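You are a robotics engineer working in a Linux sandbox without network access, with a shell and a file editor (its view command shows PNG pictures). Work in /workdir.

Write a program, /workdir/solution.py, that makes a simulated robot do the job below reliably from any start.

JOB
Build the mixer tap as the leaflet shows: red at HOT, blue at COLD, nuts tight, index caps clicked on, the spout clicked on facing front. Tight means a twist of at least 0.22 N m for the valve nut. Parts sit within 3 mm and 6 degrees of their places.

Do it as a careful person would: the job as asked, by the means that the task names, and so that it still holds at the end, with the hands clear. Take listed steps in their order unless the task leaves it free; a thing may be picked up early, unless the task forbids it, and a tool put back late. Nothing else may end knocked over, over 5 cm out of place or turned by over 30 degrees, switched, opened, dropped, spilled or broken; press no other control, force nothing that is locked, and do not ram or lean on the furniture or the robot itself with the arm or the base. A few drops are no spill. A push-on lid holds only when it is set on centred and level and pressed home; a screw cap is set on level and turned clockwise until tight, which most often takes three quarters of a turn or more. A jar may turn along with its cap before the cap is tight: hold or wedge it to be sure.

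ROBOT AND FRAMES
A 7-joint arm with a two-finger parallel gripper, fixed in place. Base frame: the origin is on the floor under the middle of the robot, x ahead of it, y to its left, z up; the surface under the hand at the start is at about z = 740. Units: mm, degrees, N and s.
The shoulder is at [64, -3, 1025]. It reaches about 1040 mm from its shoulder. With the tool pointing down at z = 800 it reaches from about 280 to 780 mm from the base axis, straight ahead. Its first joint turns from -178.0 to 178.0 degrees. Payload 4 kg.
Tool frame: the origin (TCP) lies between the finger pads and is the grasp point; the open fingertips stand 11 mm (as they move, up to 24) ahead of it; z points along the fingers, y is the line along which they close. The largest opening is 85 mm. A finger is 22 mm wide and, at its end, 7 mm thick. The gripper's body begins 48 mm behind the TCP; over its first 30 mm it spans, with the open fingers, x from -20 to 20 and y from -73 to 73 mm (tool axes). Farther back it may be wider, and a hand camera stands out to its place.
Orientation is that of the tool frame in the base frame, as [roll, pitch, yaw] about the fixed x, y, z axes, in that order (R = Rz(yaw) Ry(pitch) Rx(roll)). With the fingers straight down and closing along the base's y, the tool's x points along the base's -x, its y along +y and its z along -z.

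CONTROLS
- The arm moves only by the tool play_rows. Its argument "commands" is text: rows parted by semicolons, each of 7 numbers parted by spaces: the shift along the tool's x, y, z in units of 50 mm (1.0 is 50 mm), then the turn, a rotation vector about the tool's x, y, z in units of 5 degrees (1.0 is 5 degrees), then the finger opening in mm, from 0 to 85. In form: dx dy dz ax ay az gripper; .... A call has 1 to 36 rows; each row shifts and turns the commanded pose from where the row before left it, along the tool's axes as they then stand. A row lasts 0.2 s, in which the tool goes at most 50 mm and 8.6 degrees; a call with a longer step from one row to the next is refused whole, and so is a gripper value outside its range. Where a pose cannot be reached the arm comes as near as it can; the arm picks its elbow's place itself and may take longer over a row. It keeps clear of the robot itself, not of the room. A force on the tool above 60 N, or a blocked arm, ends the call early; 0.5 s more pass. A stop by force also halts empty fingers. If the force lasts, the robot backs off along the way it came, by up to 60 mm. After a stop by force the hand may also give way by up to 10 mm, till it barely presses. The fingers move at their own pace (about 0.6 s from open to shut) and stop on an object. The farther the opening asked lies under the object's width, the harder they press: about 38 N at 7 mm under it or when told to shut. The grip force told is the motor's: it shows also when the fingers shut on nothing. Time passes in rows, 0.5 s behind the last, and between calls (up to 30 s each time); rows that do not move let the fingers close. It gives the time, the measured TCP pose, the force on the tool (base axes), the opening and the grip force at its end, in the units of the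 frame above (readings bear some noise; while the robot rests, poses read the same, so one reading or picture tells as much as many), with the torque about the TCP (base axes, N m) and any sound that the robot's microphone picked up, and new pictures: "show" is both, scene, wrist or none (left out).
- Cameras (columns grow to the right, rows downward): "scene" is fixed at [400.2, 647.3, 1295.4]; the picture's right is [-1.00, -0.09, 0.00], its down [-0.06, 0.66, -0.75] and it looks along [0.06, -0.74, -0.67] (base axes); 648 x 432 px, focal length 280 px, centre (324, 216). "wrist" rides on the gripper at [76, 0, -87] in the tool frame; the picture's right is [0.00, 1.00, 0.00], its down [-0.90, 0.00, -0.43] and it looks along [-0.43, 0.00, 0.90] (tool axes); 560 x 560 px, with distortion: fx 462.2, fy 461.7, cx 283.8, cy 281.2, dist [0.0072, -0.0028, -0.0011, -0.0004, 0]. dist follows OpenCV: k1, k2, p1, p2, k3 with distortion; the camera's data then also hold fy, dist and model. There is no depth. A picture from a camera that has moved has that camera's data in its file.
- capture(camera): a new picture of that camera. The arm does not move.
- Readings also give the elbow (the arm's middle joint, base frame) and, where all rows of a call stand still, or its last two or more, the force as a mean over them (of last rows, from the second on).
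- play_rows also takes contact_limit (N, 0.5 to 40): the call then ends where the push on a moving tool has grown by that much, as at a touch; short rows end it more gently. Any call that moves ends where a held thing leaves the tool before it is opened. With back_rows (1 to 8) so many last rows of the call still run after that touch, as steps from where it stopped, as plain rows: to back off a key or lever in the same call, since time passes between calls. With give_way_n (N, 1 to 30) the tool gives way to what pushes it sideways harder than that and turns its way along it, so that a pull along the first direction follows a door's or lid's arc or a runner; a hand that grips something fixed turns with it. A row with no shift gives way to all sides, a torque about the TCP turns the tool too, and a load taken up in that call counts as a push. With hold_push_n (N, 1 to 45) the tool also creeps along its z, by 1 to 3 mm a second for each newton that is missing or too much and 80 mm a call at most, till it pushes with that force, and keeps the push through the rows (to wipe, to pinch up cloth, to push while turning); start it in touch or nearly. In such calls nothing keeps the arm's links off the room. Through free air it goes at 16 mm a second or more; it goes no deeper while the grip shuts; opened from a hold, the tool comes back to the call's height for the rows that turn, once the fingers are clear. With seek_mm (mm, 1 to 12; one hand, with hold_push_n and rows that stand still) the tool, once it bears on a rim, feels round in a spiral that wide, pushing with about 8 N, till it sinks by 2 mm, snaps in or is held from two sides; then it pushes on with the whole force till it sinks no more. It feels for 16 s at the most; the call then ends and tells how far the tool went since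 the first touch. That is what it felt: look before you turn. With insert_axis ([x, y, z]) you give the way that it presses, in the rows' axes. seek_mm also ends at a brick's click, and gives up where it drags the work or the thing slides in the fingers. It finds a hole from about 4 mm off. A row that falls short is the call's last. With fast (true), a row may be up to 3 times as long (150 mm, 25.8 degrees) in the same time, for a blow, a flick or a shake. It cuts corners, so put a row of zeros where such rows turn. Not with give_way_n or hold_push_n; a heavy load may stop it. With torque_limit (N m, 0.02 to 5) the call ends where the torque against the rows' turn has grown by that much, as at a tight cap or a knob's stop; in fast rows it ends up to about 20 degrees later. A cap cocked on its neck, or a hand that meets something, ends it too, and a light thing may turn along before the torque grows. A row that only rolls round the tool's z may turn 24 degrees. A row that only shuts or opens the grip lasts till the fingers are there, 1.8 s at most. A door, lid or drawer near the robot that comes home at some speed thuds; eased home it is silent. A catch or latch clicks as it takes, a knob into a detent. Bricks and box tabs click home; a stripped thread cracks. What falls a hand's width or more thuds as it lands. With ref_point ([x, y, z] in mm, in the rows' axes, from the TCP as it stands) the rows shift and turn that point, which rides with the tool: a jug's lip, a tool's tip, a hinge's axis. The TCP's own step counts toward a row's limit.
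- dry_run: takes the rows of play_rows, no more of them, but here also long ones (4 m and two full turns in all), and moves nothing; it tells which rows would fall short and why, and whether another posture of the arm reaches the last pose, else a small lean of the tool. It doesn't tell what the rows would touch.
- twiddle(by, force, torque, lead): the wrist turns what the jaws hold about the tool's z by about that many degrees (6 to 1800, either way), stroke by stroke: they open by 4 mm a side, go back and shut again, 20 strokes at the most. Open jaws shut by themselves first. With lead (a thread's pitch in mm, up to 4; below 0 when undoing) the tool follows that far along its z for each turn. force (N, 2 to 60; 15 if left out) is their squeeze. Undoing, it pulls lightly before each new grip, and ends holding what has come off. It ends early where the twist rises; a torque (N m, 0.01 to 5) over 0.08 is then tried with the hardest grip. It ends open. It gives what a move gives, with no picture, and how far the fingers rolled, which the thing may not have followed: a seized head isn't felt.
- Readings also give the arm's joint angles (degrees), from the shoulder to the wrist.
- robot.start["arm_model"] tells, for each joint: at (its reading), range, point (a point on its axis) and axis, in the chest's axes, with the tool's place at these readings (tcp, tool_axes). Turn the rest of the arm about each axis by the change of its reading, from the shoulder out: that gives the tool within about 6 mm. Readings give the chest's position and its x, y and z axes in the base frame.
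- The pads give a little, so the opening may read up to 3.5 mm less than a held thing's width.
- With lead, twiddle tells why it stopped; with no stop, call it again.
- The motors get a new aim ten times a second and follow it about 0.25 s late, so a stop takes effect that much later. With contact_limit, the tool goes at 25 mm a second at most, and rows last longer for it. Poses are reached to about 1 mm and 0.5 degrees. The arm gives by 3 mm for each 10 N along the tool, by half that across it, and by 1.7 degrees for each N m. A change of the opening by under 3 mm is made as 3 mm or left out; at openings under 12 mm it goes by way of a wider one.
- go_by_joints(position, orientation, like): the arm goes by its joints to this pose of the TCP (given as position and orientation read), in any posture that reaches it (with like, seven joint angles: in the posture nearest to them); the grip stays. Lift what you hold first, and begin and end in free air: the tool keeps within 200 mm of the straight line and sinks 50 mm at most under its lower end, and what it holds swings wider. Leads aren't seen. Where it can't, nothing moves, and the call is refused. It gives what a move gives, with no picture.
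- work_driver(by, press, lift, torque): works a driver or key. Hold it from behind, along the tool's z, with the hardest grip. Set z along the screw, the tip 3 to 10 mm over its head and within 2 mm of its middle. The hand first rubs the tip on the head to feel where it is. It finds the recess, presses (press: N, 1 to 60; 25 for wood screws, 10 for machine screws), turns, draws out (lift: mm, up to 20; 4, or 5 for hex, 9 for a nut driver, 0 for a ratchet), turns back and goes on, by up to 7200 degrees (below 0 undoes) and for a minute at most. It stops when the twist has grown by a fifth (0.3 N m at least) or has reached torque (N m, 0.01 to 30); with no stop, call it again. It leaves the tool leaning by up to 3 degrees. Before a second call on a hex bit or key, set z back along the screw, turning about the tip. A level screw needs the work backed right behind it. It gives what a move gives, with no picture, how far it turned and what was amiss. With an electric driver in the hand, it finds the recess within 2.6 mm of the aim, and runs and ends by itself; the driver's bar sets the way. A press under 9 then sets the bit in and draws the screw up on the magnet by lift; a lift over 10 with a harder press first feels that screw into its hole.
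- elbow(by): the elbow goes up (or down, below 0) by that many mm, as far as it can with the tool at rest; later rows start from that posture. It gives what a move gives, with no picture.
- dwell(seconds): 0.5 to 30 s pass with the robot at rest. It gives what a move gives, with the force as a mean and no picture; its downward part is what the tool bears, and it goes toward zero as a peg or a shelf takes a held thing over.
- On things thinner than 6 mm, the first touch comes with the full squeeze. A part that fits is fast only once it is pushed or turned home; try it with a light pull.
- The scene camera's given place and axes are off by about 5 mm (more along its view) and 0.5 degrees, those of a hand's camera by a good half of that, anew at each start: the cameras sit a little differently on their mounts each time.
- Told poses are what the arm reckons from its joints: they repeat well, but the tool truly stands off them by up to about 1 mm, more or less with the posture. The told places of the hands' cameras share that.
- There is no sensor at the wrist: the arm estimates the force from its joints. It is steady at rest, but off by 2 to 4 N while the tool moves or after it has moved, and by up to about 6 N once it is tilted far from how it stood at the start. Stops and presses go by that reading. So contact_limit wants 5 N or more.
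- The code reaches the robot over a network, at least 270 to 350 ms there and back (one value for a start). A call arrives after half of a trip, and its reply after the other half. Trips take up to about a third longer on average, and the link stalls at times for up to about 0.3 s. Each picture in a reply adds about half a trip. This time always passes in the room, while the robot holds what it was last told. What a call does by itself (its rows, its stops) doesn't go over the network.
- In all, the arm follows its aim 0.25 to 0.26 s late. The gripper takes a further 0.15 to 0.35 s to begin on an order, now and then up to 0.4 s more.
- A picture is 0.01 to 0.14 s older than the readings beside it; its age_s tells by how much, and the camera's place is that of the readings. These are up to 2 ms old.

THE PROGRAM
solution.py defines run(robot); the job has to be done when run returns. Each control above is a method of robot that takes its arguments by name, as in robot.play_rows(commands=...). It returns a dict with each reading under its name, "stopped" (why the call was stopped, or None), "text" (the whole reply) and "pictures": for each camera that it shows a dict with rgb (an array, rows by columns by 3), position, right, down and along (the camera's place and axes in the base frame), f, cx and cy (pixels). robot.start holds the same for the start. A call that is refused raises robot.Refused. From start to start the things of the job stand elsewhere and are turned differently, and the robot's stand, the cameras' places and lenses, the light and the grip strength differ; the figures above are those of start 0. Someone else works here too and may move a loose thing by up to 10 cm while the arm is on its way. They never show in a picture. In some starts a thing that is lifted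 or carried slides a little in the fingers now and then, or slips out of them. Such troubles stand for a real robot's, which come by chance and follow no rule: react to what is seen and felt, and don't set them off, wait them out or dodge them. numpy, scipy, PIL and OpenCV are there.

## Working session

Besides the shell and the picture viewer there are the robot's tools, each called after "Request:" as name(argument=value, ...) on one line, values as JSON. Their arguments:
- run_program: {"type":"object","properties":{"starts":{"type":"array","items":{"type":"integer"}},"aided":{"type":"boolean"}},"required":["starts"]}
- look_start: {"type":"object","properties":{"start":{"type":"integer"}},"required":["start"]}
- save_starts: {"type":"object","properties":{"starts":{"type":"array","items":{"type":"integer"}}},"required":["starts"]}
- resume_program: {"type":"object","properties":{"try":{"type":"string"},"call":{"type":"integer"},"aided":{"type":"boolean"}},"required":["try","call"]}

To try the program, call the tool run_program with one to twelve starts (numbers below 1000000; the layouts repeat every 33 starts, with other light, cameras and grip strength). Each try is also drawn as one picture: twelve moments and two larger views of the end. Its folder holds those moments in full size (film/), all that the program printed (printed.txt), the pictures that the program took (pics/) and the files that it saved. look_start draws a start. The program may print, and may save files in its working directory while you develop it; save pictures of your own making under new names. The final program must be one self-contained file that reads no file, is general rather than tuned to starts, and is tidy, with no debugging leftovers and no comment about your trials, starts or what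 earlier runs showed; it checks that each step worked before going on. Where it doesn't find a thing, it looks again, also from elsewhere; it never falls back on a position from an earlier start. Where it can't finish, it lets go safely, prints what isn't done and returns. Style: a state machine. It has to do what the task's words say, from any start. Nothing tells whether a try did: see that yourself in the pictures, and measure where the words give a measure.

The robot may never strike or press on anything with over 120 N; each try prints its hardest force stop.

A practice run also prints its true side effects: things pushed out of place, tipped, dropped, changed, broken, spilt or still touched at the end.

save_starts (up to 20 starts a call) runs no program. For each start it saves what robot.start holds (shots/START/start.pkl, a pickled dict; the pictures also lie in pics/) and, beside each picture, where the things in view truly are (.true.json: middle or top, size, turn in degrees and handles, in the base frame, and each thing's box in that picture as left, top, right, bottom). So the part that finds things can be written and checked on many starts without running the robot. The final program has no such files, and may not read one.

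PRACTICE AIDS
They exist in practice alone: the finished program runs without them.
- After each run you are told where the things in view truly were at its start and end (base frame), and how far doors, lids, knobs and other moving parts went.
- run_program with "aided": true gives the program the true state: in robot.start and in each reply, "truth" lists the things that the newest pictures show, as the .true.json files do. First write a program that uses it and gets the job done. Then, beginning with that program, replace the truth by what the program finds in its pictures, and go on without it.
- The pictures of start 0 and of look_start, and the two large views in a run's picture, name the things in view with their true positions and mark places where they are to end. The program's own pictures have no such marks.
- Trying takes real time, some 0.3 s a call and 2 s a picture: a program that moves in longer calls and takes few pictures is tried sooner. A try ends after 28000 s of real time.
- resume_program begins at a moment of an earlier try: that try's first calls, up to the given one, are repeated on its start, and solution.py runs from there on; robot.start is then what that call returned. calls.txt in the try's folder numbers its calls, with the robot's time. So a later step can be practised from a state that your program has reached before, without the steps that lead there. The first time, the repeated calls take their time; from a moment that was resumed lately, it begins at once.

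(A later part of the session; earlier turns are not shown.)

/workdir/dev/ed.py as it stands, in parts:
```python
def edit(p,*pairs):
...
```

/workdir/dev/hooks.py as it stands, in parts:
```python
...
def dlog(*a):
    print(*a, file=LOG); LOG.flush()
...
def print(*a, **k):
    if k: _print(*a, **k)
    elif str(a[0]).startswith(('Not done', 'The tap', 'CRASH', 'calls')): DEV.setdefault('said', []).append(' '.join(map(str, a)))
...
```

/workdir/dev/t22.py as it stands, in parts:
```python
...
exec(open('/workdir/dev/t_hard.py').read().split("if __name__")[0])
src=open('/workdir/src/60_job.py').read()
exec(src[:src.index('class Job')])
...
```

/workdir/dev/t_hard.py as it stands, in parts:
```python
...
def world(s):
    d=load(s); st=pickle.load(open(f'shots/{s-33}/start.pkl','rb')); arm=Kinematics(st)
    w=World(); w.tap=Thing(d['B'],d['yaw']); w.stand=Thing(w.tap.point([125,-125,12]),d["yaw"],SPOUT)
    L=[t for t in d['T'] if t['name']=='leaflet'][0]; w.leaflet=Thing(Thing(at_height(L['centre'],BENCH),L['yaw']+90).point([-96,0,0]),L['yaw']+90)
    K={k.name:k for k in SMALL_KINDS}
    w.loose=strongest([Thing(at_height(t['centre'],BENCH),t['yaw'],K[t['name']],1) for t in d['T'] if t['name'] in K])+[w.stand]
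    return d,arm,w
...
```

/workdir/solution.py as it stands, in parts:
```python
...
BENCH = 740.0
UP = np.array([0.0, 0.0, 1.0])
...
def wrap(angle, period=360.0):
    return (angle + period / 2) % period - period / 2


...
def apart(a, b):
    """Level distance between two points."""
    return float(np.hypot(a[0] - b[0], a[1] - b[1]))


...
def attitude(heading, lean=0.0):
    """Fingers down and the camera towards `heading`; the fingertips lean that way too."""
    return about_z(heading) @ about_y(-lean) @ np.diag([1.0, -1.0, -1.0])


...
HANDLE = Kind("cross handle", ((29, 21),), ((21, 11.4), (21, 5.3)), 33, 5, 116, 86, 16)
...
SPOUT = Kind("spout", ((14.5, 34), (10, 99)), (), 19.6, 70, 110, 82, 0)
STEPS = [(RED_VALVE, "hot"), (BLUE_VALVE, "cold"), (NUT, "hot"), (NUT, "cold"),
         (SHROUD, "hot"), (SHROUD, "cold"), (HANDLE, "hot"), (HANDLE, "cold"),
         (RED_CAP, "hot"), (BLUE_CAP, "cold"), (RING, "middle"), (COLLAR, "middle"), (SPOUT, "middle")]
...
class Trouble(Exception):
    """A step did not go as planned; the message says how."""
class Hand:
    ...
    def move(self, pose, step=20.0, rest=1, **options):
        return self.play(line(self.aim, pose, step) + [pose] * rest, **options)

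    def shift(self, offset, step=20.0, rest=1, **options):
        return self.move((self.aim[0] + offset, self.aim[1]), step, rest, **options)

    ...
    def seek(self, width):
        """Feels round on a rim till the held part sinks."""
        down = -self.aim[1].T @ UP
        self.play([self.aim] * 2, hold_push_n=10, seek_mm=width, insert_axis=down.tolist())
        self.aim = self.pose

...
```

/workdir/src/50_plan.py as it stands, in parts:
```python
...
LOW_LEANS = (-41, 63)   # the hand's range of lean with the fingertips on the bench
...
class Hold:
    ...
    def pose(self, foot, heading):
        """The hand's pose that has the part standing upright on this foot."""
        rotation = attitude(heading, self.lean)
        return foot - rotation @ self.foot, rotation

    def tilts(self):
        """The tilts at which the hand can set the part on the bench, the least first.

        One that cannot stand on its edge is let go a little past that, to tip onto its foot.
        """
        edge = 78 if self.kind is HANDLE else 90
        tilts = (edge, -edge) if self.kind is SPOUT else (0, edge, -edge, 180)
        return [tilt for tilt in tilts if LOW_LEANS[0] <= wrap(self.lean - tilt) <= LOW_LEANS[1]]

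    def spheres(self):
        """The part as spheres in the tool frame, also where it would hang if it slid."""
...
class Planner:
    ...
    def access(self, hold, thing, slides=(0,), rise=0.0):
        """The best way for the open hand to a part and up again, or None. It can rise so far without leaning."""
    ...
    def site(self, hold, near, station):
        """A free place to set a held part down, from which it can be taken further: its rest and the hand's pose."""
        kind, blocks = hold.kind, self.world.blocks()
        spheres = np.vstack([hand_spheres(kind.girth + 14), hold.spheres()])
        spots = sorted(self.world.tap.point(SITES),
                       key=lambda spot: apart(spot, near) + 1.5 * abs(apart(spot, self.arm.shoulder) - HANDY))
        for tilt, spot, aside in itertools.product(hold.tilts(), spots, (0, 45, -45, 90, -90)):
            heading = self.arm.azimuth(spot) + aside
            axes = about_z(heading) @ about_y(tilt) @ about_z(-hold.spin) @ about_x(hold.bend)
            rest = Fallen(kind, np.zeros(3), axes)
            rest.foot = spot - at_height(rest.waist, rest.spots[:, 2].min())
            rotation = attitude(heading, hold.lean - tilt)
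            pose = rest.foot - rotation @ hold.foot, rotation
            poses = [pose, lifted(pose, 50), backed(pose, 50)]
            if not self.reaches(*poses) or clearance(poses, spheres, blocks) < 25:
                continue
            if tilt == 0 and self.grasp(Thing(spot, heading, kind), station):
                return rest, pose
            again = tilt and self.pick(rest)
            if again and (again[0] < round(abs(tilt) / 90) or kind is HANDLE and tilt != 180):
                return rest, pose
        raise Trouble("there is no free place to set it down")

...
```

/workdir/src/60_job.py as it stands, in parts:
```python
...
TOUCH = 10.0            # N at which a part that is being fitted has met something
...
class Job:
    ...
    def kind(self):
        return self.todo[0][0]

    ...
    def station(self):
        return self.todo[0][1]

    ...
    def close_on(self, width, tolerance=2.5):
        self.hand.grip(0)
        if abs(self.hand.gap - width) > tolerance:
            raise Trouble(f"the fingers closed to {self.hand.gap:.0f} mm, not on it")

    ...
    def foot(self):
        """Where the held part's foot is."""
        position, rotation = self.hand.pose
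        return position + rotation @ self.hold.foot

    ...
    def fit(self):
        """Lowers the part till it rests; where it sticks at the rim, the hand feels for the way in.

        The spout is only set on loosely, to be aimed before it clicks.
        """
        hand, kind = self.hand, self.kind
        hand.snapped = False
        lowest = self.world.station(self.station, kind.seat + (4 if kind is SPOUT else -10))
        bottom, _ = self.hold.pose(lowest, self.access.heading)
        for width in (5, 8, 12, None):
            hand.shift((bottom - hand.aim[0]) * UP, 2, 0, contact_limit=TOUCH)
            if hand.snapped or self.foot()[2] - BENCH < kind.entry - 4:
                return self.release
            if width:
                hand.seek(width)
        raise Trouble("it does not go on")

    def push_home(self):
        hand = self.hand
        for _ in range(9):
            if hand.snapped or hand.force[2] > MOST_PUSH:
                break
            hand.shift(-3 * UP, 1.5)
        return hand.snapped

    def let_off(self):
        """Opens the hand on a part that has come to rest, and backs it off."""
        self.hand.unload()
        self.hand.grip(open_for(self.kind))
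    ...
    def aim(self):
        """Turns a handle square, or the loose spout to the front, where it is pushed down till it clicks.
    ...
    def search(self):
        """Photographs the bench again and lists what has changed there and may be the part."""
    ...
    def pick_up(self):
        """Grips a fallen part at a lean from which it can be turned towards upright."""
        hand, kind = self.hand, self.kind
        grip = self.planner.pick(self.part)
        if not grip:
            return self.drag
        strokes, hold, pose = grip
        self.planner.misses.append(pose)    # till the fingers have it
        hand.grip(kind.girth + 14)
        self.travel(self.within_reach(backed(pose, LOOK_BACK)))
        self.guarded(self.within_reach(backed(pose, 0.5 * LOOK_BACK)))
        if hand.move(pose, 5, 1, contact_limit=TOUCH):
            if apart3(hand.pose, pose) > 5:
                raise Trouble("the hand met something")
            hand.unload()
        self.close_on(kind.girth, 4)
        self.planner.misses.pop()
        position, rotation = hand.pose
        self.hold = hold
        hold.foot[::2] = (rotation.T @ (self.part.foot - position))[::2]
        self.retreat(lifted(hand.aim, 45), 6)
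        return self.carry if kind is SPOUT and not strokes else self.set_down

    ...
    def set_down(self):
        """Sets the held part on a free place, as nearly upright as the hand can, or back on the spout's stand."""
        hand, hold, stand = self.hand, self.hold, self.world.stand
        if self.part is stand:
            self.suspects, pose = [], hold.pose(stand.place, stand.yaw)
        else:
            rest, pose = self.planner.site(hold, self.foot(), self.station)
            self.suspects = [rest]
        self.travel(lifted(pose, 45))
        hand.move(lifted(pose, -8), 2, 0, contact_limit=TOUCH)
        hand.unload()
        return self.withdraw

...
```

```bash
cd /workdir; ls runs/*/log.txt | wc -l; grep -h "GRASP spout middle" runs/0[3-5]*/log.txt | sed 's/.*lean \([-0-9]*\).*/\1/' | sort -n | uniq -c; echo; grep -c "SETBACK spout middle" runs/0[3-5]*/log.txt | grep -v ":0"; echo; grep -h "^SETBACK spout middle" runs/0[3-5]*/log.txt | sort | uniq -c
```

```text
221
      1 35
    132 40

runs/030_start120/log.txt:29
runs/030_start121/log.txt:4
runs/030_start123/log.txt:4
runs/030_start124/log.txt:4
runs/030_start125/log.txt:4
runs/031_start120/log.txt:4
runs/031_start122/log.txt:4
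runs/031_start127/log.txt:4
runs/031_start129/log.txt:21
runs/032_start126/log.txt:4
runs/032_start128/log.txt:3
runs/032_start129/log.txt:4
runs/032_start145/log.txt:20
runs/032_start157/log.txt:4
runs/033_start132/log.txt:31
runs/033_start133/log.txt:4
runs/033_start138/log.txt:3
runs/033_start143/log.txt:4
runs/037_start130/log.txt:7
runs/037_start172/log.txt:4
runs/037_start173/log.txt:3
runs/037_start174/log.txt:4
runs/037_start175/log.txt:4
runs/038_start176/log.txt:7
runs/038_start177/log.txt:40
runs/038_start178/log.txt:47
runs/038_start179/log.txt:4
runs/038_start180/log.txt:4
runs/038_start181/log.txt:4
runs/038_start182/log.txt:4
runs/038_start183/log.txt:4
runs/039_start177/log.txt:36
runs/039_start178/log.txt:4
runs/039_start185/log.txt:4
runs/039_start197/log.txt:3
runs/039_start211/log.txt:4
runs/039_start218/log.txt:40
runs/043_start301/log.txt:3
runs/043_start302/log.txt:6
runs/043_start303/log.txt:4
runs/045_start323/log.txt:46
runs/046_start335/log.txt:3
runs/054_start352/log.txt:16

      2 SETBACK spout middle it is not on the tap
     34 SETBACK spout middle it is nowhere to be seen
      3 SETBACK spout middle it slipped out of the fingers
     40 SETBACK spout middle it was let go
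     20 SETBACK spout middle the arm was stopped on its way
     15 SETBACK spout middle the fingers cannot get at it
      6 SETBACK spout middle the fingers closed to 24 mm, not on it
      6 SETBACK spout middle the place is out of reach
     29 SETBACK spout middle there is no clear way for the hand
     22 SETBACK spout middle there is no free place to set it down
```

```bash
cd /workdir; cat > dev/t60.py <<'EOF'
import glob,re,sys,collections
rows=[]
for f in sorted(glob.glob('runs/0[3-5]*/log.txt')):
    L=open(f).read().split('\n')
    for i,l in enumerate(L):
        if l.startswith('FIT spout middle'):
            prev=[x for x in L[max(0,i-3):i] if ' g ' in x]
            g=float(re.search(r' g ([\d.]+)',prev[-1]).group(1)) if prev else -1
            j=i+1; calls=[]
            while j<len(L) and L[j].startswith('   '): calls.append(L[j]); j+=1
            nseek=sum('seek_mm' in c for c in calls)
            at=lambda c:[float(x) for x in re.search(r' at \[([^\]]*)\]',c).group(1).split(',')]
            try:
                a0=at(prev[-1]); a1=at(calls[-1])
                F=re.search(r'F \[([^\]]*)\]',calls[-1]).group(1)
                T=re.search(r'T \[([^\]]*)\]',calls[-1]).group(1)
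                T0=re.search(r'T \[([^\]]*)\]',prev[-1]).group(1)
            except Exception: continue
            nxt=[x for x in L[j:j+25] if x and not x.startswith(' ')]
            out='MISS' if any('not on the tap' in x for x in nxt[:4]) else nxt[0][:30] if not nxt[0].startswith('RELEASE') else 'ok'
            side=((a0[0]-a1[0])**2+(a0[1]-a1[1])**2)**.5
            rows.append((f.split('/')[1],g,nseek,round(side,1),round(a1[2]-a0[2],1),'TOUCH' in calls[-1],F,out))
print(len(rows))
for r in rows:
    if r[-1]!='ok' or r[2] or abs(r[1]-19.6)>0.8 or r[5]: print(r)
EOF
python dev/t60.py
```

```text
107
('033_start138', 20.7, 0, 0.9, -56.5, False, '1.7, -0.5, 6.3', 'ok')
('036_start162', 20.0, 0, 1.1, -44.2, True, '-1.7, 0.0, 0.8', 'ok')
('036_start169', 19.5, 1, 3.8, -55.6, False, '1.2, 1.2, -0.2', 'ok')
('038_start182', 20.5, 0, 0.4, -55.7, False, '-2.8, 5.7, -5.9', 'ok')
('039_start218', 20.8, 1, 5.2, -55.9, False, '-0.4, 0.5, -1.9', 'MISS')
('042_start255', 20.4, 0, 1.3, -39.7, True, '-1.1, 0.4, -0.2', 'ok')
('043_start301', 20.5, 0, 1.1, -56.5, False, '3.0, 1.4, -0.9', 'ok')
('044_start318', 20.6, 0, 0.7, -41.2, True, '0.3, 1.1, 0.9', 'ok')
('045_start327', 19.6, 1, 1.6, -57.6, False, '0.6, -2.0, -2.9', 'ok')
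('046_start333', 19.6, 1, 1.9, -56.0, False, '-3.5, -1.7, -1.0', 'ok')
('050_start339', 19.6, 1, 2.2, -56.3, False, '-0.1, -0.3, -2.0', 'ok')
('054_start350', 20.8, 0, 0.6, -40.5, True, '0.3, -1.0, 1.7', 'ok')
('054_start352', 16.8, 1, 25.0, -54.3, False, '3.3, 1.3, -1.2', 'MISS')
```

```bash
cd /workdir; sed -n "800,1200p" runs/054_start352/log.txt | grep -v "^   #" | cut -c1-200 | head -120; cat runs/054_start352/printed.txt | tail -20
```

```text
EXAMINE spout middle
   suspects [([626.0, -6.9, 805.3], 106, 0.06), ([625.5, -1.5, 816.7], 115, 0.05), ([627.0, 1.6, 834.7], 114, 0.03)]
EXAMINE spout middle
   suspects [([625.5, -1.5, 816.7], 115, 0.05), ([627.0, 1.6, 834.7], 114, 0.03)]
COUNT_SETBACK spout middle it cannot be fitted from where it lies, at a tilt of 97 degrees
PICK_UP spout middle
   fallen [616.1, -22.2, 833.2] axis [0.57, 0.81, -0.13] S 0.09
SETBACK spout middle the fingers closed to 24 mm, not on it
COUNT_SETBACK spout middle the fingers closed to 24 mm, not on it
WITHDRAW spout middle
SEARCH spout middle
EXAMINE spout middle
   suspects [([626.0, -19.1, 805.7], 88, 0.05), ([626.2, -19.4, 806.7], 87, 0.05), ([612.6, -19.6, 833.0], 88, 0.05)]
COUNT_SETBACK spout middle it cannot be fitted from where it lies, at a tilt of 96 degrees
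PICK_UP spout middle
   fallen [608.8, -12.5, 848.5] axis [0.51, 0.85, -0.11] S 0.12
SETBACK spout middle the fingers closed to 24 mm, not on it
COUNT_SETBACK spout middle the fingers closed to 24 mm, not on it
WITHDRAW spout middle
SEARCH spout middle
EXAMINE spout middle
   suspects [([611.9, -11.8, 847.3], 99, 0.08), ([615.2, -8.3, 835.5], 97, 0.06), ([626.6, -19.6, 806.0], 86, 0.04)]
COUNT_SETBACK spout middle it cannot be fitted from where it lies, at a tilt of 97 degrees
PICK_UP spout middle
   fallen [608.4, -13.7, 850.1] axis [0.52, 0.85, -0.12] S 0.15
SETBACK spout middle the fingers closed to 24 mm, not on it
COUNT_SETBACK spout middle the fingers closed to 24 mm, not on it
WITHDRAW spout middle
SEARCH spout middle
EXAMINE spout middle
   suspects [([624.9, -16.9, 808.5], 90, 0.05), ([617.2, -15.4, 824.6], 93, 0.05), ([616.3, -13.6, 828.3], 91, 0.05)]
COUNT_SETBACK spout middle it cannot be fitted from where it lies, at a tilt of 96 degrees
PICK_UP spout middle
   fallen [608.6, -12.9, 849.4] axis [0.51, 0.85, -0.11] S 0.15
SETBACK spout middle the fingers closed to 24 mm, not on it
COUNT_SETBACK spout middle the fingers closed to 24 mm, not on it
WITHDRAW spout middle
SEARCH spout middle
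EXAMINE spout middle
   suspects [([608.3, -16.1, 847.8], 94, 0.1), ([612.9, -14.3, 843.2], 96, 0.07), ([624.8, -20.9, 819.7], 87, 0.06)]
COUNT_SETBACK spout middle it cannot be fitted from where it lies, at a tilt of 96 degrees
PICK_UP spout middle
   fallen [608.3, -13.4, 849.7] axis [0.51, 0.85, -0.11] S 0.13
SET_DOWN spout middle
   hold lean -87 [-55.2, 162.2, 12.4] [-90]
   dry every row is in reach
WITHDRAW spout middle
EXAMINE spout middle
   suspects [([510.7, -159.0, 754.0], 90, 0.0)]
COUNT_SETBACK spout middle it cannot be fitted from where it lies, at a tilt of 92 degrees
PICK_UP spout middle
   fallen [510.6, -158.8, 752.7] axis [-0.17, 0.98, -0.03] S 0.23
CARRY spout middle
   dry every row is in reach
FIT spout middle
RELEASE spout middle
CHECK_SPOUT spout middle
AIM spout middle
   twist -24.9
calls 1043 sim 3085.5 real 2422 0 calls 1043 sim 3085.5 real 2422
```

```bash
cd /workdir; cat dev/hooks.py; cat dev/inject.py
```

```text
# ---- development only: logging
import pickle, sys, time, traceback
LOG = open('log.txt', 'w'); SHOTS = []; DEV = dict(extra=True, state='')
def dlog(*a):
    print(*a, file=LOG); LOG.flush()
_print = print
def print(*a, **k):
    if k: _print(*a, **k)
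    elif str(a[0]).startswith(('Not done', 'The tap', 'CRASH', 'calls')): DEV.setdefault('said', []).append(' '.join(map(str, a)))
def r1(x): return np.round(np.asarray(x, float), 1).tolist()
class Spy:
    def __init__(s, robot):
        s.r = robot; s.start = robot.start; s.Refused = robot.Refused; s.n = 0; s.job = None; s.T = {}
    def __getattr__(s, name):
        def call(**k):
            try: r = getattr(s.r, name)(**k)
            except s.r.Refused as e:
                dlog('REFUSED', name, e); raise
            s.n += 1
            if name == 'dry_run': dlog('   dry', r['text'][:200]); return r
            if name == 'capture':
                j = s.job; pic = r['pictures'][k['camera']]
                SHOTS.append(dict(n=s.n, state=DEV['state'], step=13 - len(j.todo), pic={a: (cv2.imencode('.jpg', b, [1, 98])[1] if a == 'rgb' else b) for a, b in pic.items()}, cam=k['camera'], pose=j.hand.pose, gap=j.hand.gap, mount=j.mount, tap=j.world.tap and (j.world.tap.place, j.world.tap.yaw), truth=r.get('truth'), hold=j.hold and (j.hold.lean, j.hold.foot)))
                s.truth = r.get('truth') or []
                for t in s.truth:
                    old = s.T.setdefault(t['name'], [])
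                    if not any(np.linalg.norm(np.subtract(o['centre'], t['centre'])) < 1.5 and abs(o['tilt'] - t['tilt']) < 3 for o in old):
                        if len(j.todo) < 13 or DEV['state'] not in ('seek_tap', 'survey', 'calibrate'): dlog('      TRUE', t['name'], t['centre'], 'yaw', t['yaw'], 'tilt', t['tilt'], t['foot_top_z'])
                        old.append(t)
                dlog('   #%d capture %d' % (s.n, len(SHOTS) - 1))
            else:
                extra = [l for l in r['text'].split('\n') if not l.startswith(('time', 'position', 'orientation', 'ft_force', 'wrist_torque', 'finger_gap', 'grasp_force', 'joint', 'elbow', 'chest', 'mean force'))]
                dlog('   #%d %s t%.0f' % (s.n, name[:4], r['time']), {a: b for a, b in k.items() if a not in ('commands', 'like', 'position', 'orientation')} or '', 'aim', r1(s.job.hand.aim[0]) if name == 'play_rows' else r1(k.get('position', 0)), 'at', r['position'], r['orientation'], 'F', r['ft_force'], 'T', r['wrist_torque'], 'g', r['finger_gap'], 'q3 %.0f' % r['joint angles'][2], ' | '.join(extra)[:300].replace("the force on the tool changed by as much as was asked; the commanded pose now lies on the row's line, as far along as the tool got", 'TOUCH'))
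            return r
        return call
def spy_state(name):
    f = getattr(Job, name)
    def g(self, *a):
        DEV['state'] = name
        dlog(name.upper(), self.todo[0][0].name + ' ' + self.todo[0][1] if self.todo else '', *a, *(['part', r1(self.part.place), 'yaw %.0f' % self.part.yaw, 'lean', self.access.hold.lean, 'head %.0f' % self.access.heading] if name in ('approach', 'grasp') else []))
        if DEV['extra'] and name in ('carry', 'fit'):
            self.hand.play([self.hand.aim] * 1); self.robot.capture(camera='wrist')
            t = min([t for t in self.robot.truth if t['name'].endswith(self.kind.name)], key=lambda t: apart(t['centre'], self.foot()), default=None)
            if t and self.kind is not SPOUT:
                R = about_z(bearing(self.hand.pose[1][:, 0]))
                dlog('   INHAND', name, self.kind.name, r1((np.array(t['centre']) - self.foot() - UP * t['size'][2] / 2) @ R), 'tilt', t['tilt'], 'gap', self.hand.gap)
        if name == 'calibrate' or name == 'choose' and len(self.todo) == 13: dlog('   tap', r1(self.world.tap.place), round(self.world.tap.yaw, 2), r1(self.mount), [(p.kind.name, r1(p.place[:2]), round(p.score, 2)) for p in self.world.loose])
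        if DEV['extra'] and name in ('setback',) and isinstance(a[0], Dropped):
            self.robot.capture(camera='wrist'); self.robot.capture(camera='scene')
        if name == 'setback' and not isinstance(a[0], (Dropped, Trouble)): dlog('Traceback', repr(a[0]), traceback.format_exception(a[0])[-3:])
        if name in ('aim', 'advance') and self.kind in (HANDLE, SPOUT): dlog('   twist %.1f' % self.world.twist(self.part))
        if name == 'pick_up': dlog('   fallen', r1(self.part.waist), 'axis', np.round(self.part.axes[:, 2], 2).tolist(), 'S %.2f' % self.part.score)
        if name == 'examine': dlog('   suspects', [(r1(p.waist), round(p.tilt), round(float(p.score), 2)) for p in self.suspects])
        if name == 'set_down': dlog('   hold lean', self.hold.lean, r1(self.hold.foot), self.hold.tilts())
        if name == 'carry' and 'inject' in globals(): inject(self)
        if name == 'fit' and 'inject' in globals(): inject_fit(self)
        return f(self, *a)
    setattr(Job, name, g)
for _n in [n for n, f in list(vars(Job).items()) if callable(f) and n not in ('__init__', 'run', 'guarded', 'travel', 'look', 'look_down', 'foot', 'look_closely', 'look_at_stand', 'seek_stand', 'count_in', 'push_home', 'close_on', 'retreat', 'let_off', 'reach_for', 'within_reach')]: spy_state(_n)
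def run(robot):
    spy = Spy(robot); job = spy.job = Job(spy); DEV['extra'] = 'truth' in robot.start; t0 = time.time()
    try: job.run()
    except Exception: traceback.print_exc(file=LOG); print('CRASH', traceback.format_exc()[-300:])
    finally:
        LOG.flush(); pickle.dump(SHOTS, open('shots.pkl', 'wb')); print('calls', spy.n, 'sim', job.hand.reading['time'], 'real', round(time.time() - t0)); _print(DEV['said'][0], len(DEV['said']) - 1, DEV['said'][-1])

# ---- experiment: let parts go on their way, to practise the recovery
INJECT = dict(done=set(), rng=None)
def inject(job):
    step = 13 - len(job.todo); hand = job.hand
    if INJECT['rng'] is None: INJECT['rng'] = np.random.default_rng(int(np.asarray(job.robot.start['pictures']['wrist']['rgb'], float).sum()))
    rng = INJECT['rng']
    if step in INJECT['done']: return
    INJECT['done'].add(step)
    if rng.random() > CHANCE.get(job.kind.name.split()[-1], 0.4): return
    t = rng.uniform(0.0, 0.8) ** 1.5; goal = (1 - t) * job.foot() + t * job.world.station(job.station)
    goal[2] = BENCH + rng.uniform(55, 150)
    spheres = np.vstack([hand_spheres(70), job.hold.spheres()])
    pose = job.hold.pose(goal, job.access.heading)
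    lean = turn([*rng.normal(0, 18 if job.kind is not SPOUT else 3, 2), 0])
    for up in range(0, 200, 10):
        p = job.arm.eased((pose[0] + up * UP, lean @ pose[1]))
        if p and clearance([p], spheres, job.world.blocks()) > 12: break
    else: return
    job.travel(p); hand.grip(job.kind.width + 14); hand.play([hand.aim] * 6)
    dlog('INJECT', job.kind.name, r1(job.foot()))
    raise Dropped('it was let go')
CHANCE = dict(valve=0.25, nut=0.3, shroud=0.3, handle=0.3, cap=0.45, ring=0.4, collar=0.3, spout=1)

def inject_fit(job):
    if job.kind in (HANDLE, SPOUT) and INJECT['rng'].random() < 0.6:
        a = INJECT['rng'].uniform(-12, 12); job.access.heading += a; dlog('INJECT twist', round(a, 1))
        job.hand.move(job.hold.pose(job.foot(), job.access.heading), 5)
```

```bash
cd /workdir; n=$(grep -n "^PICK_UP spout" runs/054_start352/log.txt | cut -d: -f1); for i in $n; do sed -n "$i,$((i+12))p" runs/054_start352/log.txt | cut -c1-200 | grep -B3 -A1 -E "g (2[0-9]|19)\.|SETBACK" | head -7; echo ---; done; grep -l "closed to 24" runs/0[3-5]*/log.txt
```

```text
   #680 go_b t1982  aim [498.0, 61.3, 873.7] at [498.1, 61.0, 874.2] [159.2, -1.0, 58.2] F [2.1, 0.0, 0.0] T [0.1, 0.49, -0.09] g 33.2 q3 1 
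   #681 play t1985 {'contact_limit': 14.0} aim [498.0, 61.3, 873.7] at [509.8, 54.9, 838.8] [159.2, -1.0, 58.2] F [2.0, -0.2, 1.7] T [0.15, 0.35, 0.06] g 33.2 q3 5 
   #682 play t1988 {'contact_limit': 10.0} aim [509.7, 54.8, 838.6] at [521.4, 48.1, 803.6] [159.2, -1.0, 58.2] F [2.0, -0.3, 1.1] T [0.13, 0.51, -0.02] g 33.2 q3 9 
   #683 play t1989  aim [521.3, 48.4, 803.6] at [521.1, 47.8, 803.7] [159.0, -1.4, 57.1] F [-0.6, 0.5, 0.7] T [0.06, 0.07, -0.3] g 24.4 q3 9 
SETBACK spout middle the fingers closed to 24 mm, not on it
COUNT_SETBACK spout middle the fingers closed to 24 mm, not on it
WITHDRAW spout middle
---
   #737 play t2138 {'contact_limit': 14.0} aim [491.5, 83.8, 855.0] at [491.6, 83.3, 844.3] [-141.5, -13.3, -126.4] F [2.4, -1.0, 0.5] T [0.16, 0.45, 0.02] g 33.6 q3 -0 
   #738 play t2141 {'contact_limit': 14.0} aim [491.5, 83.8, 843.9] at [505.7, 64.8, 814.9] [-141.5, -13.3, -126.4] F [2.8, -0.7, -0.5] T [0.09, 0.29, 0.01] g 33.6 q3 2 
   #739 play t2144 {'contact_limit': 10.0} aim [506.1, 64.6, 815.2] at [521.0, 45.1, 786.8] [-141.5, -13.2, -126.4] F [0.5, -1.0, 0.7] T [0.23, 0.19, 0.05] g 33.6 q3 6 
   #740 play t2145  aim [520.8, 45.4, 786.5] at [521.2, 44.6, 787.6] [-141.5, -12.7, -127.1] F [1.1, -1.6, 3.4] T [0.22, 0.04, -0.43] g 24.4 q3 6 
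SETBACK spout middle the fingers closed to 24 mm, not on it
COUNT_SETBACK spout middle the fingers closed to 24 mm, not on it
WITHDRAW spout middle
---
   #815 play t2347 {'contact_limit': 14.0} aim [489.7, 80.5, 855.0] at [490.0, 80.5, 847.7] [142.7, 11.6, 54.9] F [1.1, -1.0, 0.7] T [0.16, 0.32, 0.14] g 34.0 q3 1 
   #816 play t2349 {'contact_limit': 14.0} aim [489.7, 80.5, 847.7] at [504.5, 61.9, 818.3] [142.7, 11.7, 54.9] F [1.1, -0.9, -0.3] T [0.17, 0.26, 0.13] g 34.0 q3 4 
   #817 play t2352 {'contact_limit': 10.0} aim [504.7, 62.5, 818.5] at [519.7, 44.3, 789.3] [142.7, 11.7, 54.9] F [1.2, 0.1, 1.1] T [0.18, 0.37, -0.03] g 34.0 q3 6 
   #818 play t2354  aim [519.8, 44.5, 789.2] at [519.4, 43.9, 789.7] [142.5, 11.2, 54.2] F [0.0, -1.2, 1.1] T [0.28, 0.25, -0.33] g 23.9 q3 6 
SETBACK spout middle the fingers closed to 24 mm, not on it
COUNT_SETBACK spout middle the fingers closed to 24 mm, not on it
WITHDRAW spout middle
---
   #872 play t2518 {'contact_limit': 14.0} aim [508.9, 102.9, 855.0] at [508.3, 102.4, 836.0] [137.7, 27.2, 41.2] F [2.3, -1.3, -0.5] T [0.19, 0.36, -0.01] g 34.0 q3 1 
   #873 play t2520 {'contact_limit': 14.0} aim [508.9, 102.9, 835.6] at [515.7, 75.9, 810.5] [137.7, 27.2, 41.2] F [1.4, 0.0, 0.0] T [-0.05, 0.31, 0.1] g 34.0 q3 2 
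   #874 play t2523 {'contact_limit': 10.0} aim [516.1, 75.6, 811.0] at [522.9, 48.5, 786.6] [137.7, 27.2, 41.2] F [2.0, -0.3, -0.5] T [0.02, 0.35, -0.03] g 34.0 q3 4 
   #875 play t2525  aim [523.3, 48.4, 786.3] at [523.3, 47.9, 787.2] [137.7, 26.5, 40.3] F [1.4, -1.5, 3.7] T [0.36, 0.25, -0.45] g 24.4 q3 4 
SETBACK spout middle the fingers closed to 24 mm, not on it
COUNT_SETBACK spout middle the fingers closed to 24 mm, not on it
WITHDRAW spout middle
---
   #932 play t2703 {'contact_limit': 14.0} aim [501.5, 92.4, 855.0] at [501.0, 92.4, 848.0] [143.8, -14.1, 36.7] F [1.4, -1.0, -0.1] T [0.22, 0.36, 0.08] g 33.6 q3 0 
   #933 play t2705 {'contact_limit': 14.0} aim [501.5, 92.4, 848.3] at [520.5, 78.8, 818.7] [143.8, -14.1, 36.6] F [-0.4, -0.4, 1.3] T [0.32, 0.3, 0.14] g 33.6 q3 3 
   #934 play t2708 {'contact_limit': 10.0} aim [520.7, 79.0, 819.0] at [539.8, 65.2, 789.0] [143.8, -14.1, 36.7] F [1.4, -0.4, 0.6] T [0.26, 0.45, 0.14] g 33.6 q3 4 
   #935 play t2710  aim [539.9, 65.6, 789.7] at [540.2, 64.3, 789.9] [143.5, -14.1, 36.6] F [2.5, -2.4, 3.4] T [0.13, 0.38, 0.04] g 23.1 q3 4 
   #936 play t2712  aim [539.9, 65.6, 789.7] at [538.9, 65.6, 834.3] [143.6, -14.1, 36.8] F [0.6, -0.1, -3.1] T [0.02, 0.34, 0.12] g 23.1 q3 3 
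SET_DOWN spout middle
   hold lean -87 [-55.2, 162.2, 12.4] [-90]
---
   #958 go_b t2814  aim [507.8, -142.3, 841.3] at [507.3, -142.2, 841.4] [179.8, -10.5, -79.9] F [1.0, 0.4, 0.7] T [0.17, 0.32, 0.15] g 33.6 q3 1 
   #959 play t2817 {'contact_limit': 14.0} aim [507.8, -142.3, 841.3] at [508.1, -149.0, 804.0] [179.8, -10.5, -79.9] F [2.0, 0.4, 1.2] T [0.17, 0.65, 0.08] g 33.6 q3 2 
   #960 play t2819 {'contact_limit': 10.0} aim [508.9, -149.1, 804.4] at [509.4, -156.3, 767.4] [179.8, -10.6, -79.9] F [1.7, 1.5, 1.6] T [-0.03, 0.39, 0.14] g 33.6 q3 3 
   #961 play t2821  aim [510.1, -156.0, 767.6] at [509.1, -156.7, 767.5] [179.9, -10.6, -80.2] F [1.7, -0.7, 1.7] T [0.17, 0.59, 0.2] g 20.4 q3 4 
   #962 play t2824  aim [510.1, -156.0, 767.6] at [509.8, -156.6, 812.3] [-179.9, -10.7, -80.4] F [2.1, 0.7, -3.1] T [-0.11, 0.32, -0.04] g 20.4 q3 3 
CARRY spout middle
   #963 play t2832 {'contact_limit': 14.0} aim [510.1, -156.0, 812.6] at [509.3, -155.7, 989.8] [-179.9, -10.7, -80.4] F [2.8, 0.6, -2.3] T [0.08, 0.38, 0.02] g 20.4 q3 0 
---
runs/038_start176/log.txt
runs/045_start323/log.txt
runs/054_start352/log.txt
```

View /workdir/runs/054_start352/film/09_2144s.png

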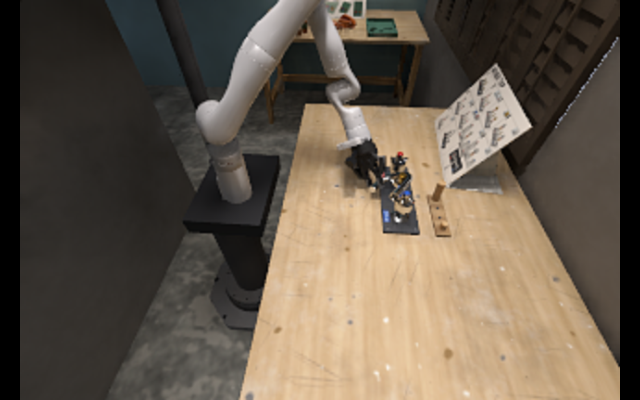

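```bash
cd /workdir; cat > dev/t61.py <<'EOF'
import glob,re,sys,collections
W={'valve':10,'nut':40.3,'shroud':49,'handle':33,'cap':18.9,'ring':34.6,'collar':43.8,'spout':19.6}
n=collections.Counter()
for f in sorted(glob.glob('runs/0[3-5]*/log.txt')):
    L=open(f).read().split('\n')
    for i,l in enumerate(L):
        if l.startswith('FIT '):
            k=l.split()[-2]; n[k]+=1
            prev=[x for x in L[max(0,i-3):i] if ' g ' in x]
            if not prev: continue
            g=float(re.search(r' g ([\d.]+)',prev[-1]).group(1))
            j=i+1; calls=[]
            while j<len(L) and L[j].startswith('   '): calls.append(L[j]); j+=1
            nseek=sum('seek_mm' in c for c in calls)
            at=lambda c:[float(x) for x in re.search(r' at \[([^\]]*)\]',c).group(1).split(',')]
            calls=[c for c in calls if ' at [' in c]
            if not calls: continue
            a0=at(prev[-1]); a1=at(calls[-1])
            side=((a0[0]-a1[0])**2+(a0[1]-a1[1])**2)**.5
            nxt=[]
            for x in L[j:j+400]:
                if x and not x.startswith(' '):
                    nxt.append(x)
                    if x.startswith(('ADVANCE','COUNT_SETBACK')): break
            out=nxt[-1][:70] if nxt else ''
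            if abs(g-W[k])>1.5 or side>7: print(f.split('/')[1],k,'dg %.1f'%(g-W[k]),'seeks',nseek,'side %.1f'%side,out)
print(n)
EOF
python dev/t61.py
```

```text
050_start345 collar dg -1.6 seeks 0 side 0.5 ADVANCE spout collar middle
054_start352 spout dg -2.8 seeks 1 side 25.0 COUNT_SETBACK spout middle it is not on the tap
Counter({'valve': 313, 'nut': 306, 'shroud': 279, 'handle': 276, 'cap': 270, 'ring': 135, 'collar': 134, 'spout': 130})
```

```bash
cd /workdir; cp -r src /tmp/src_054; cat > /tmp/e1.py <<'EOF'
exec(open('/workdir/dev/ed.py').read())
edit('src/60_job.py',
('''        for width in (5, 8, 12, None):
            hand.shift((bottom - hand.aim[0]) * UP, 2, 0, contact_limit=TOUCH)
            if hand.snapped or self.foot()[2] - BENCH < kind.entry - 4:
                return self.release
            if width:
                hand.seek(width)
        raise Trouble("it does not go on")
''','''        for width in (5, 8, 12, None):
            if abs(hand.gap - kind.width) > 2 or apart(self.foot(), lowest) > 16:
                raise Trouble("it does not sit true in the fingers")
            hand.shift((bottom - hand.aim[0]) * UP, 2, 0, contact_limit=TOUCH)
            if hand.snapped or self.foot()[2] - BENCH < kind.entry - 4:
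                if kind is SPOUT and not hand.snapped and not self.resists_nudge():
                    raise Trouble("it went down beside the spigot")
                return self.release
            if width:
                hand.seek(width)
        raise Trouble("it does not go on")

    def resists_nudge(self):
        """Whether something keeps the held part from moving sideways."""
        hand, here = self.hand, self.hand.aim
        stopped = hand.shift(10 * here[1][:, 1], 1, contact_limit=TOUCH)
        hand.move(here, 3)
        return bool(stopped)
'''),
('''        self.close_on(kind.girth, 4)
''','''        self.close_on(kind.girth, 7 if kind is SPOUT else 4)
'''),
('''        """Sets the held part on a free place, as nearly upright as the hand can, or back on the spout's stand."""
        hand, hold, stand = self.hand, self.hold, self.world.stand
        if self.part is stand:
''','''        """Sets the held part on a free place, as nearly upright as the hand can, or on the stand right under it."""
        hand, hold, stand = self.hand, self.hold, self.world.stand
        if self.part is stand and apart(self.foot(), stand.place) < 20:
'''))
edit('src/50_plan.py',
('''        One that cannot stand on its edge is let go a little past that, to tip onto its foot.
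        """
        edge = 78 if self.kind is HANDLE else 90
        tilts = (edge, -edge) if self.kind is SPOUT else (0, edge, -edge, 180)
        return [tilt for tilt in tilts if LOW_LEANS[0] <= wrap(self.lean - tilt) <= LOW_LEANS[1]]
''','''        One that cannot stand on its edge is let go a little past that, to tip onto its foot.
        The spout may be let go a little short of lying flat.
        """
        edge = 78 if self.kind is HANDLE else 90
        tilts, short = ((edge, -edge), 15) if self.kind is SPOUT else ((0, edge, -edge, 180), 0)
        return [tilt for tilt in tilts if LOW_LEANS[0] - short <= wrap(self.lean - tilt) <= LOW_LEANS[1]]
'''),
('''            rotation = attitude(heading, hold.lean - tilt)
''','''            rotation = attitude(heading, max(wrap(hold.lean - tilt), LOW_LEANS[0]))
'''))
edit('dev/hooks.py', ("'let_off', ", "'let_off', 'resists_nudge', "))
EOF
python /tmp/e1.py
cat > dev/inject2.py <<'EOF'

# ---- experiment: only the middle station; the spout is aimed off the spigot once
INJECT = dict(done=False)
del STEPS[:-3]
def inject(job):
    pass
def inject_fit(job):
    if job.kind is SPOUT and not INJECT['done']:
        INJECT['done'] = True
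        rng = np.random.default_rng(int(np.asarray(job.robot.start['pictures']['wrist']['rgb'], float).sum()))
        a = rng.choice([-1, 1]) * rng.uniform(11, 28); dlog('INJECT offset', round(a, 1))
        job.hold.foot = job.hold.foot + attitude(0, job.hold.lean).T @ [a, 0, 0]
        job.hand.move(job.hold.pose(job.world.station(job.station, job.foot()[2] - BENCH), job.access.heading), 5)
EOF
cat src/[1-6]*.py dev/hooks.py dev/inject2.py > solution.py; python -m py_compile solution.py; cat src/48_world.py
```

```text
# ---------------------------------------------------------------- what is known of the bench

class World:
    """The tap, the spout's stand, the leaflet, the loose parts and the parts already fitted."""

    def __init__(self):
        self.tap = self.stand = self.leaflet = None
        self.hot_side = 1
        self.loose = []
        self.fitted = []
        self.upright = []       # places of loose parts that are known to stand the right way up

    def station(self, name, height=0.0):
        side = {"hot": self.hot_side, "middle": 0, "cold": -self.hot_side}[name]
        return self.tap.point([0, side * SOCKET_Y, height])

    def seated(self, kind, name):
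        """A part as it is to end on the tap. The spout's outlet then points to the front."""
        return Thing(self.station(name, kind.seat), self.tap.yaw + 90, kind)

    def fitted_at(self, kind, name):
        return next((part for part in self.fitted if part.kind is kind and apart(part.place, self.station(name)) < 6),
                    None)

    def twist(self, part):
        """How far a fitted handle or spout is turned from the way it is to stand."""
        return wrap(part.yaw - self.tap.yaw - 90, 90 if part.kind is HANDLE else 360)

    def blocks(self, without=None):
        """Everything that stands on the bench but for one part, as blocks in the base frame."""
        fixed = ((self.tap, BODY_BLOCKS), (self.stand, STAND_BLOCKS), (self.leaflet, LEAFLET_BLOCKS))
        groups = [thing.blocks(blocks) for thing, blocks in fixed if thing]
        groups += [part.blocks(part_blocks(part.kind)) for part in self.loose + self.fitted
                   if not (without and part.kind is without.kind and apart(part.place, without.place) < 6)]
        return np.vstack(groups + [[column(0, 0, 1500, BENCH - 100)]])

    def top(self, name):
        """How high a station reaches with what is fitted on it."""
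        return max(top for x, y, _, _, top, *_ in self.blocks() if apart((x, y), self.station(name)) < 2) - BENCH

    def around(self, part):
        """The blocks but for a part and what it sits on, which the fingers are made to pass closely."""
        blocks = self.blocks(without=part)
        under = (np.hypot(*(blocks[:, :2] - part.place[:2]).T) < 2) | (
            (blocks[:, 4] < part.place[2]) & (blocks[:, 2] == 0))
        return blocks[~under]

    def ground(self, points):
        """The height of the bench, the plate or the stand's board under each point, their very edges left out."""
        on_plate = np.all(np.abs(self.tap.local(points)[..., :2]) < (53, 148), axis=-1)
        on_board = np.all(np.abs(self.stand.local(points)[..., :2] - (0, ARCH)) < (23, 83), axis=-1)
        return BENCH + PLATE_HEIGHT * on_plate + STAND_HEIGHT * on_board

    def open_bench(self, place):
        """Whether one of the tap's parts can stand here: near the plate, but not on it, the stand or the leaflet."""
        taken = ((self.tap, (-60, -155), (60, 155)), (self.stand, (-30, -30), (30, 150)),
                 (self.leaflet, (0, -LEAFLET_WIDTH / 2), (400, LEAFLET_WIDTH / 2)))
        return abs(self.tap.local(place)[1]) < 680 and not any(
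            thing and np.all((thing.local(place)[:2] > low) & (thing.local(place)[:2] < high))
            for thing, low, high in taken)

    def trusts(self, part):
        return any(apart(part.place, place) < 6 for place in self.upright)

    def clear_spot(self, kind, spots):
        """Forgets the loose parts that were taken to stand where a part with these outline spots is."""
        def free(place):
            return np.hypot(*(np.atleast_2d(spots) - place)[:, :2].T).min() > 12.5

        self.loose = [part for part in self.loose if free(part.place) and not part.kind is kind is SPOUT]
        self.upright = [place for place in self.upright if free(place)]

    def sightings(self, view, half=340):
        """The loose parts in a view. The tap and the leaflet's drawings are masked first."""
        for name in ("hot", "middle", "cold"):
            view.hide(self.station(name) + rim_points([(0, 0, 13, 26), (0, 0, 90, 26), (0, 0, 120, 12)])[0])
        if self.leaflet:
            view.hide(self.leaflet.point([(LEAFLET_SLOPE * z + 10, side * (LEAFLET_WIDTH / 2 - 10), z)
                                          for z in (0, min(LEAFLET_HEIGHT, 0.6 * (view.position[2] - BENCH)))
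                                          for side in (-1, 1)]))
        return [part for part in find_parts(view, half) if self.open_bench(part.place)]

    def take_stock(self, views):
        """Replaces the small loose parts by those in these views."""
        seen = [part for view in views for part in self.sightings(view)]
        support = [sum(other.score for other in seen if other.kind is part.kind and apart(other.place, part.place) < 6)
                   for part in seen]
        for part, total in zip(seen, support):
            part.score += 0.2 * (total - part.score)
        self.loose = strongest(seen) + [part for part in self.loose if part.kind is SPOUT]

    def notice(self, view, half):
        """Adds the parts in a view that stand where none was known."""
        self.loose += [part for part in self.sightings(view, half)
                       if all(apart(part.place, other.place) > 25 for other in self.loose)]
```

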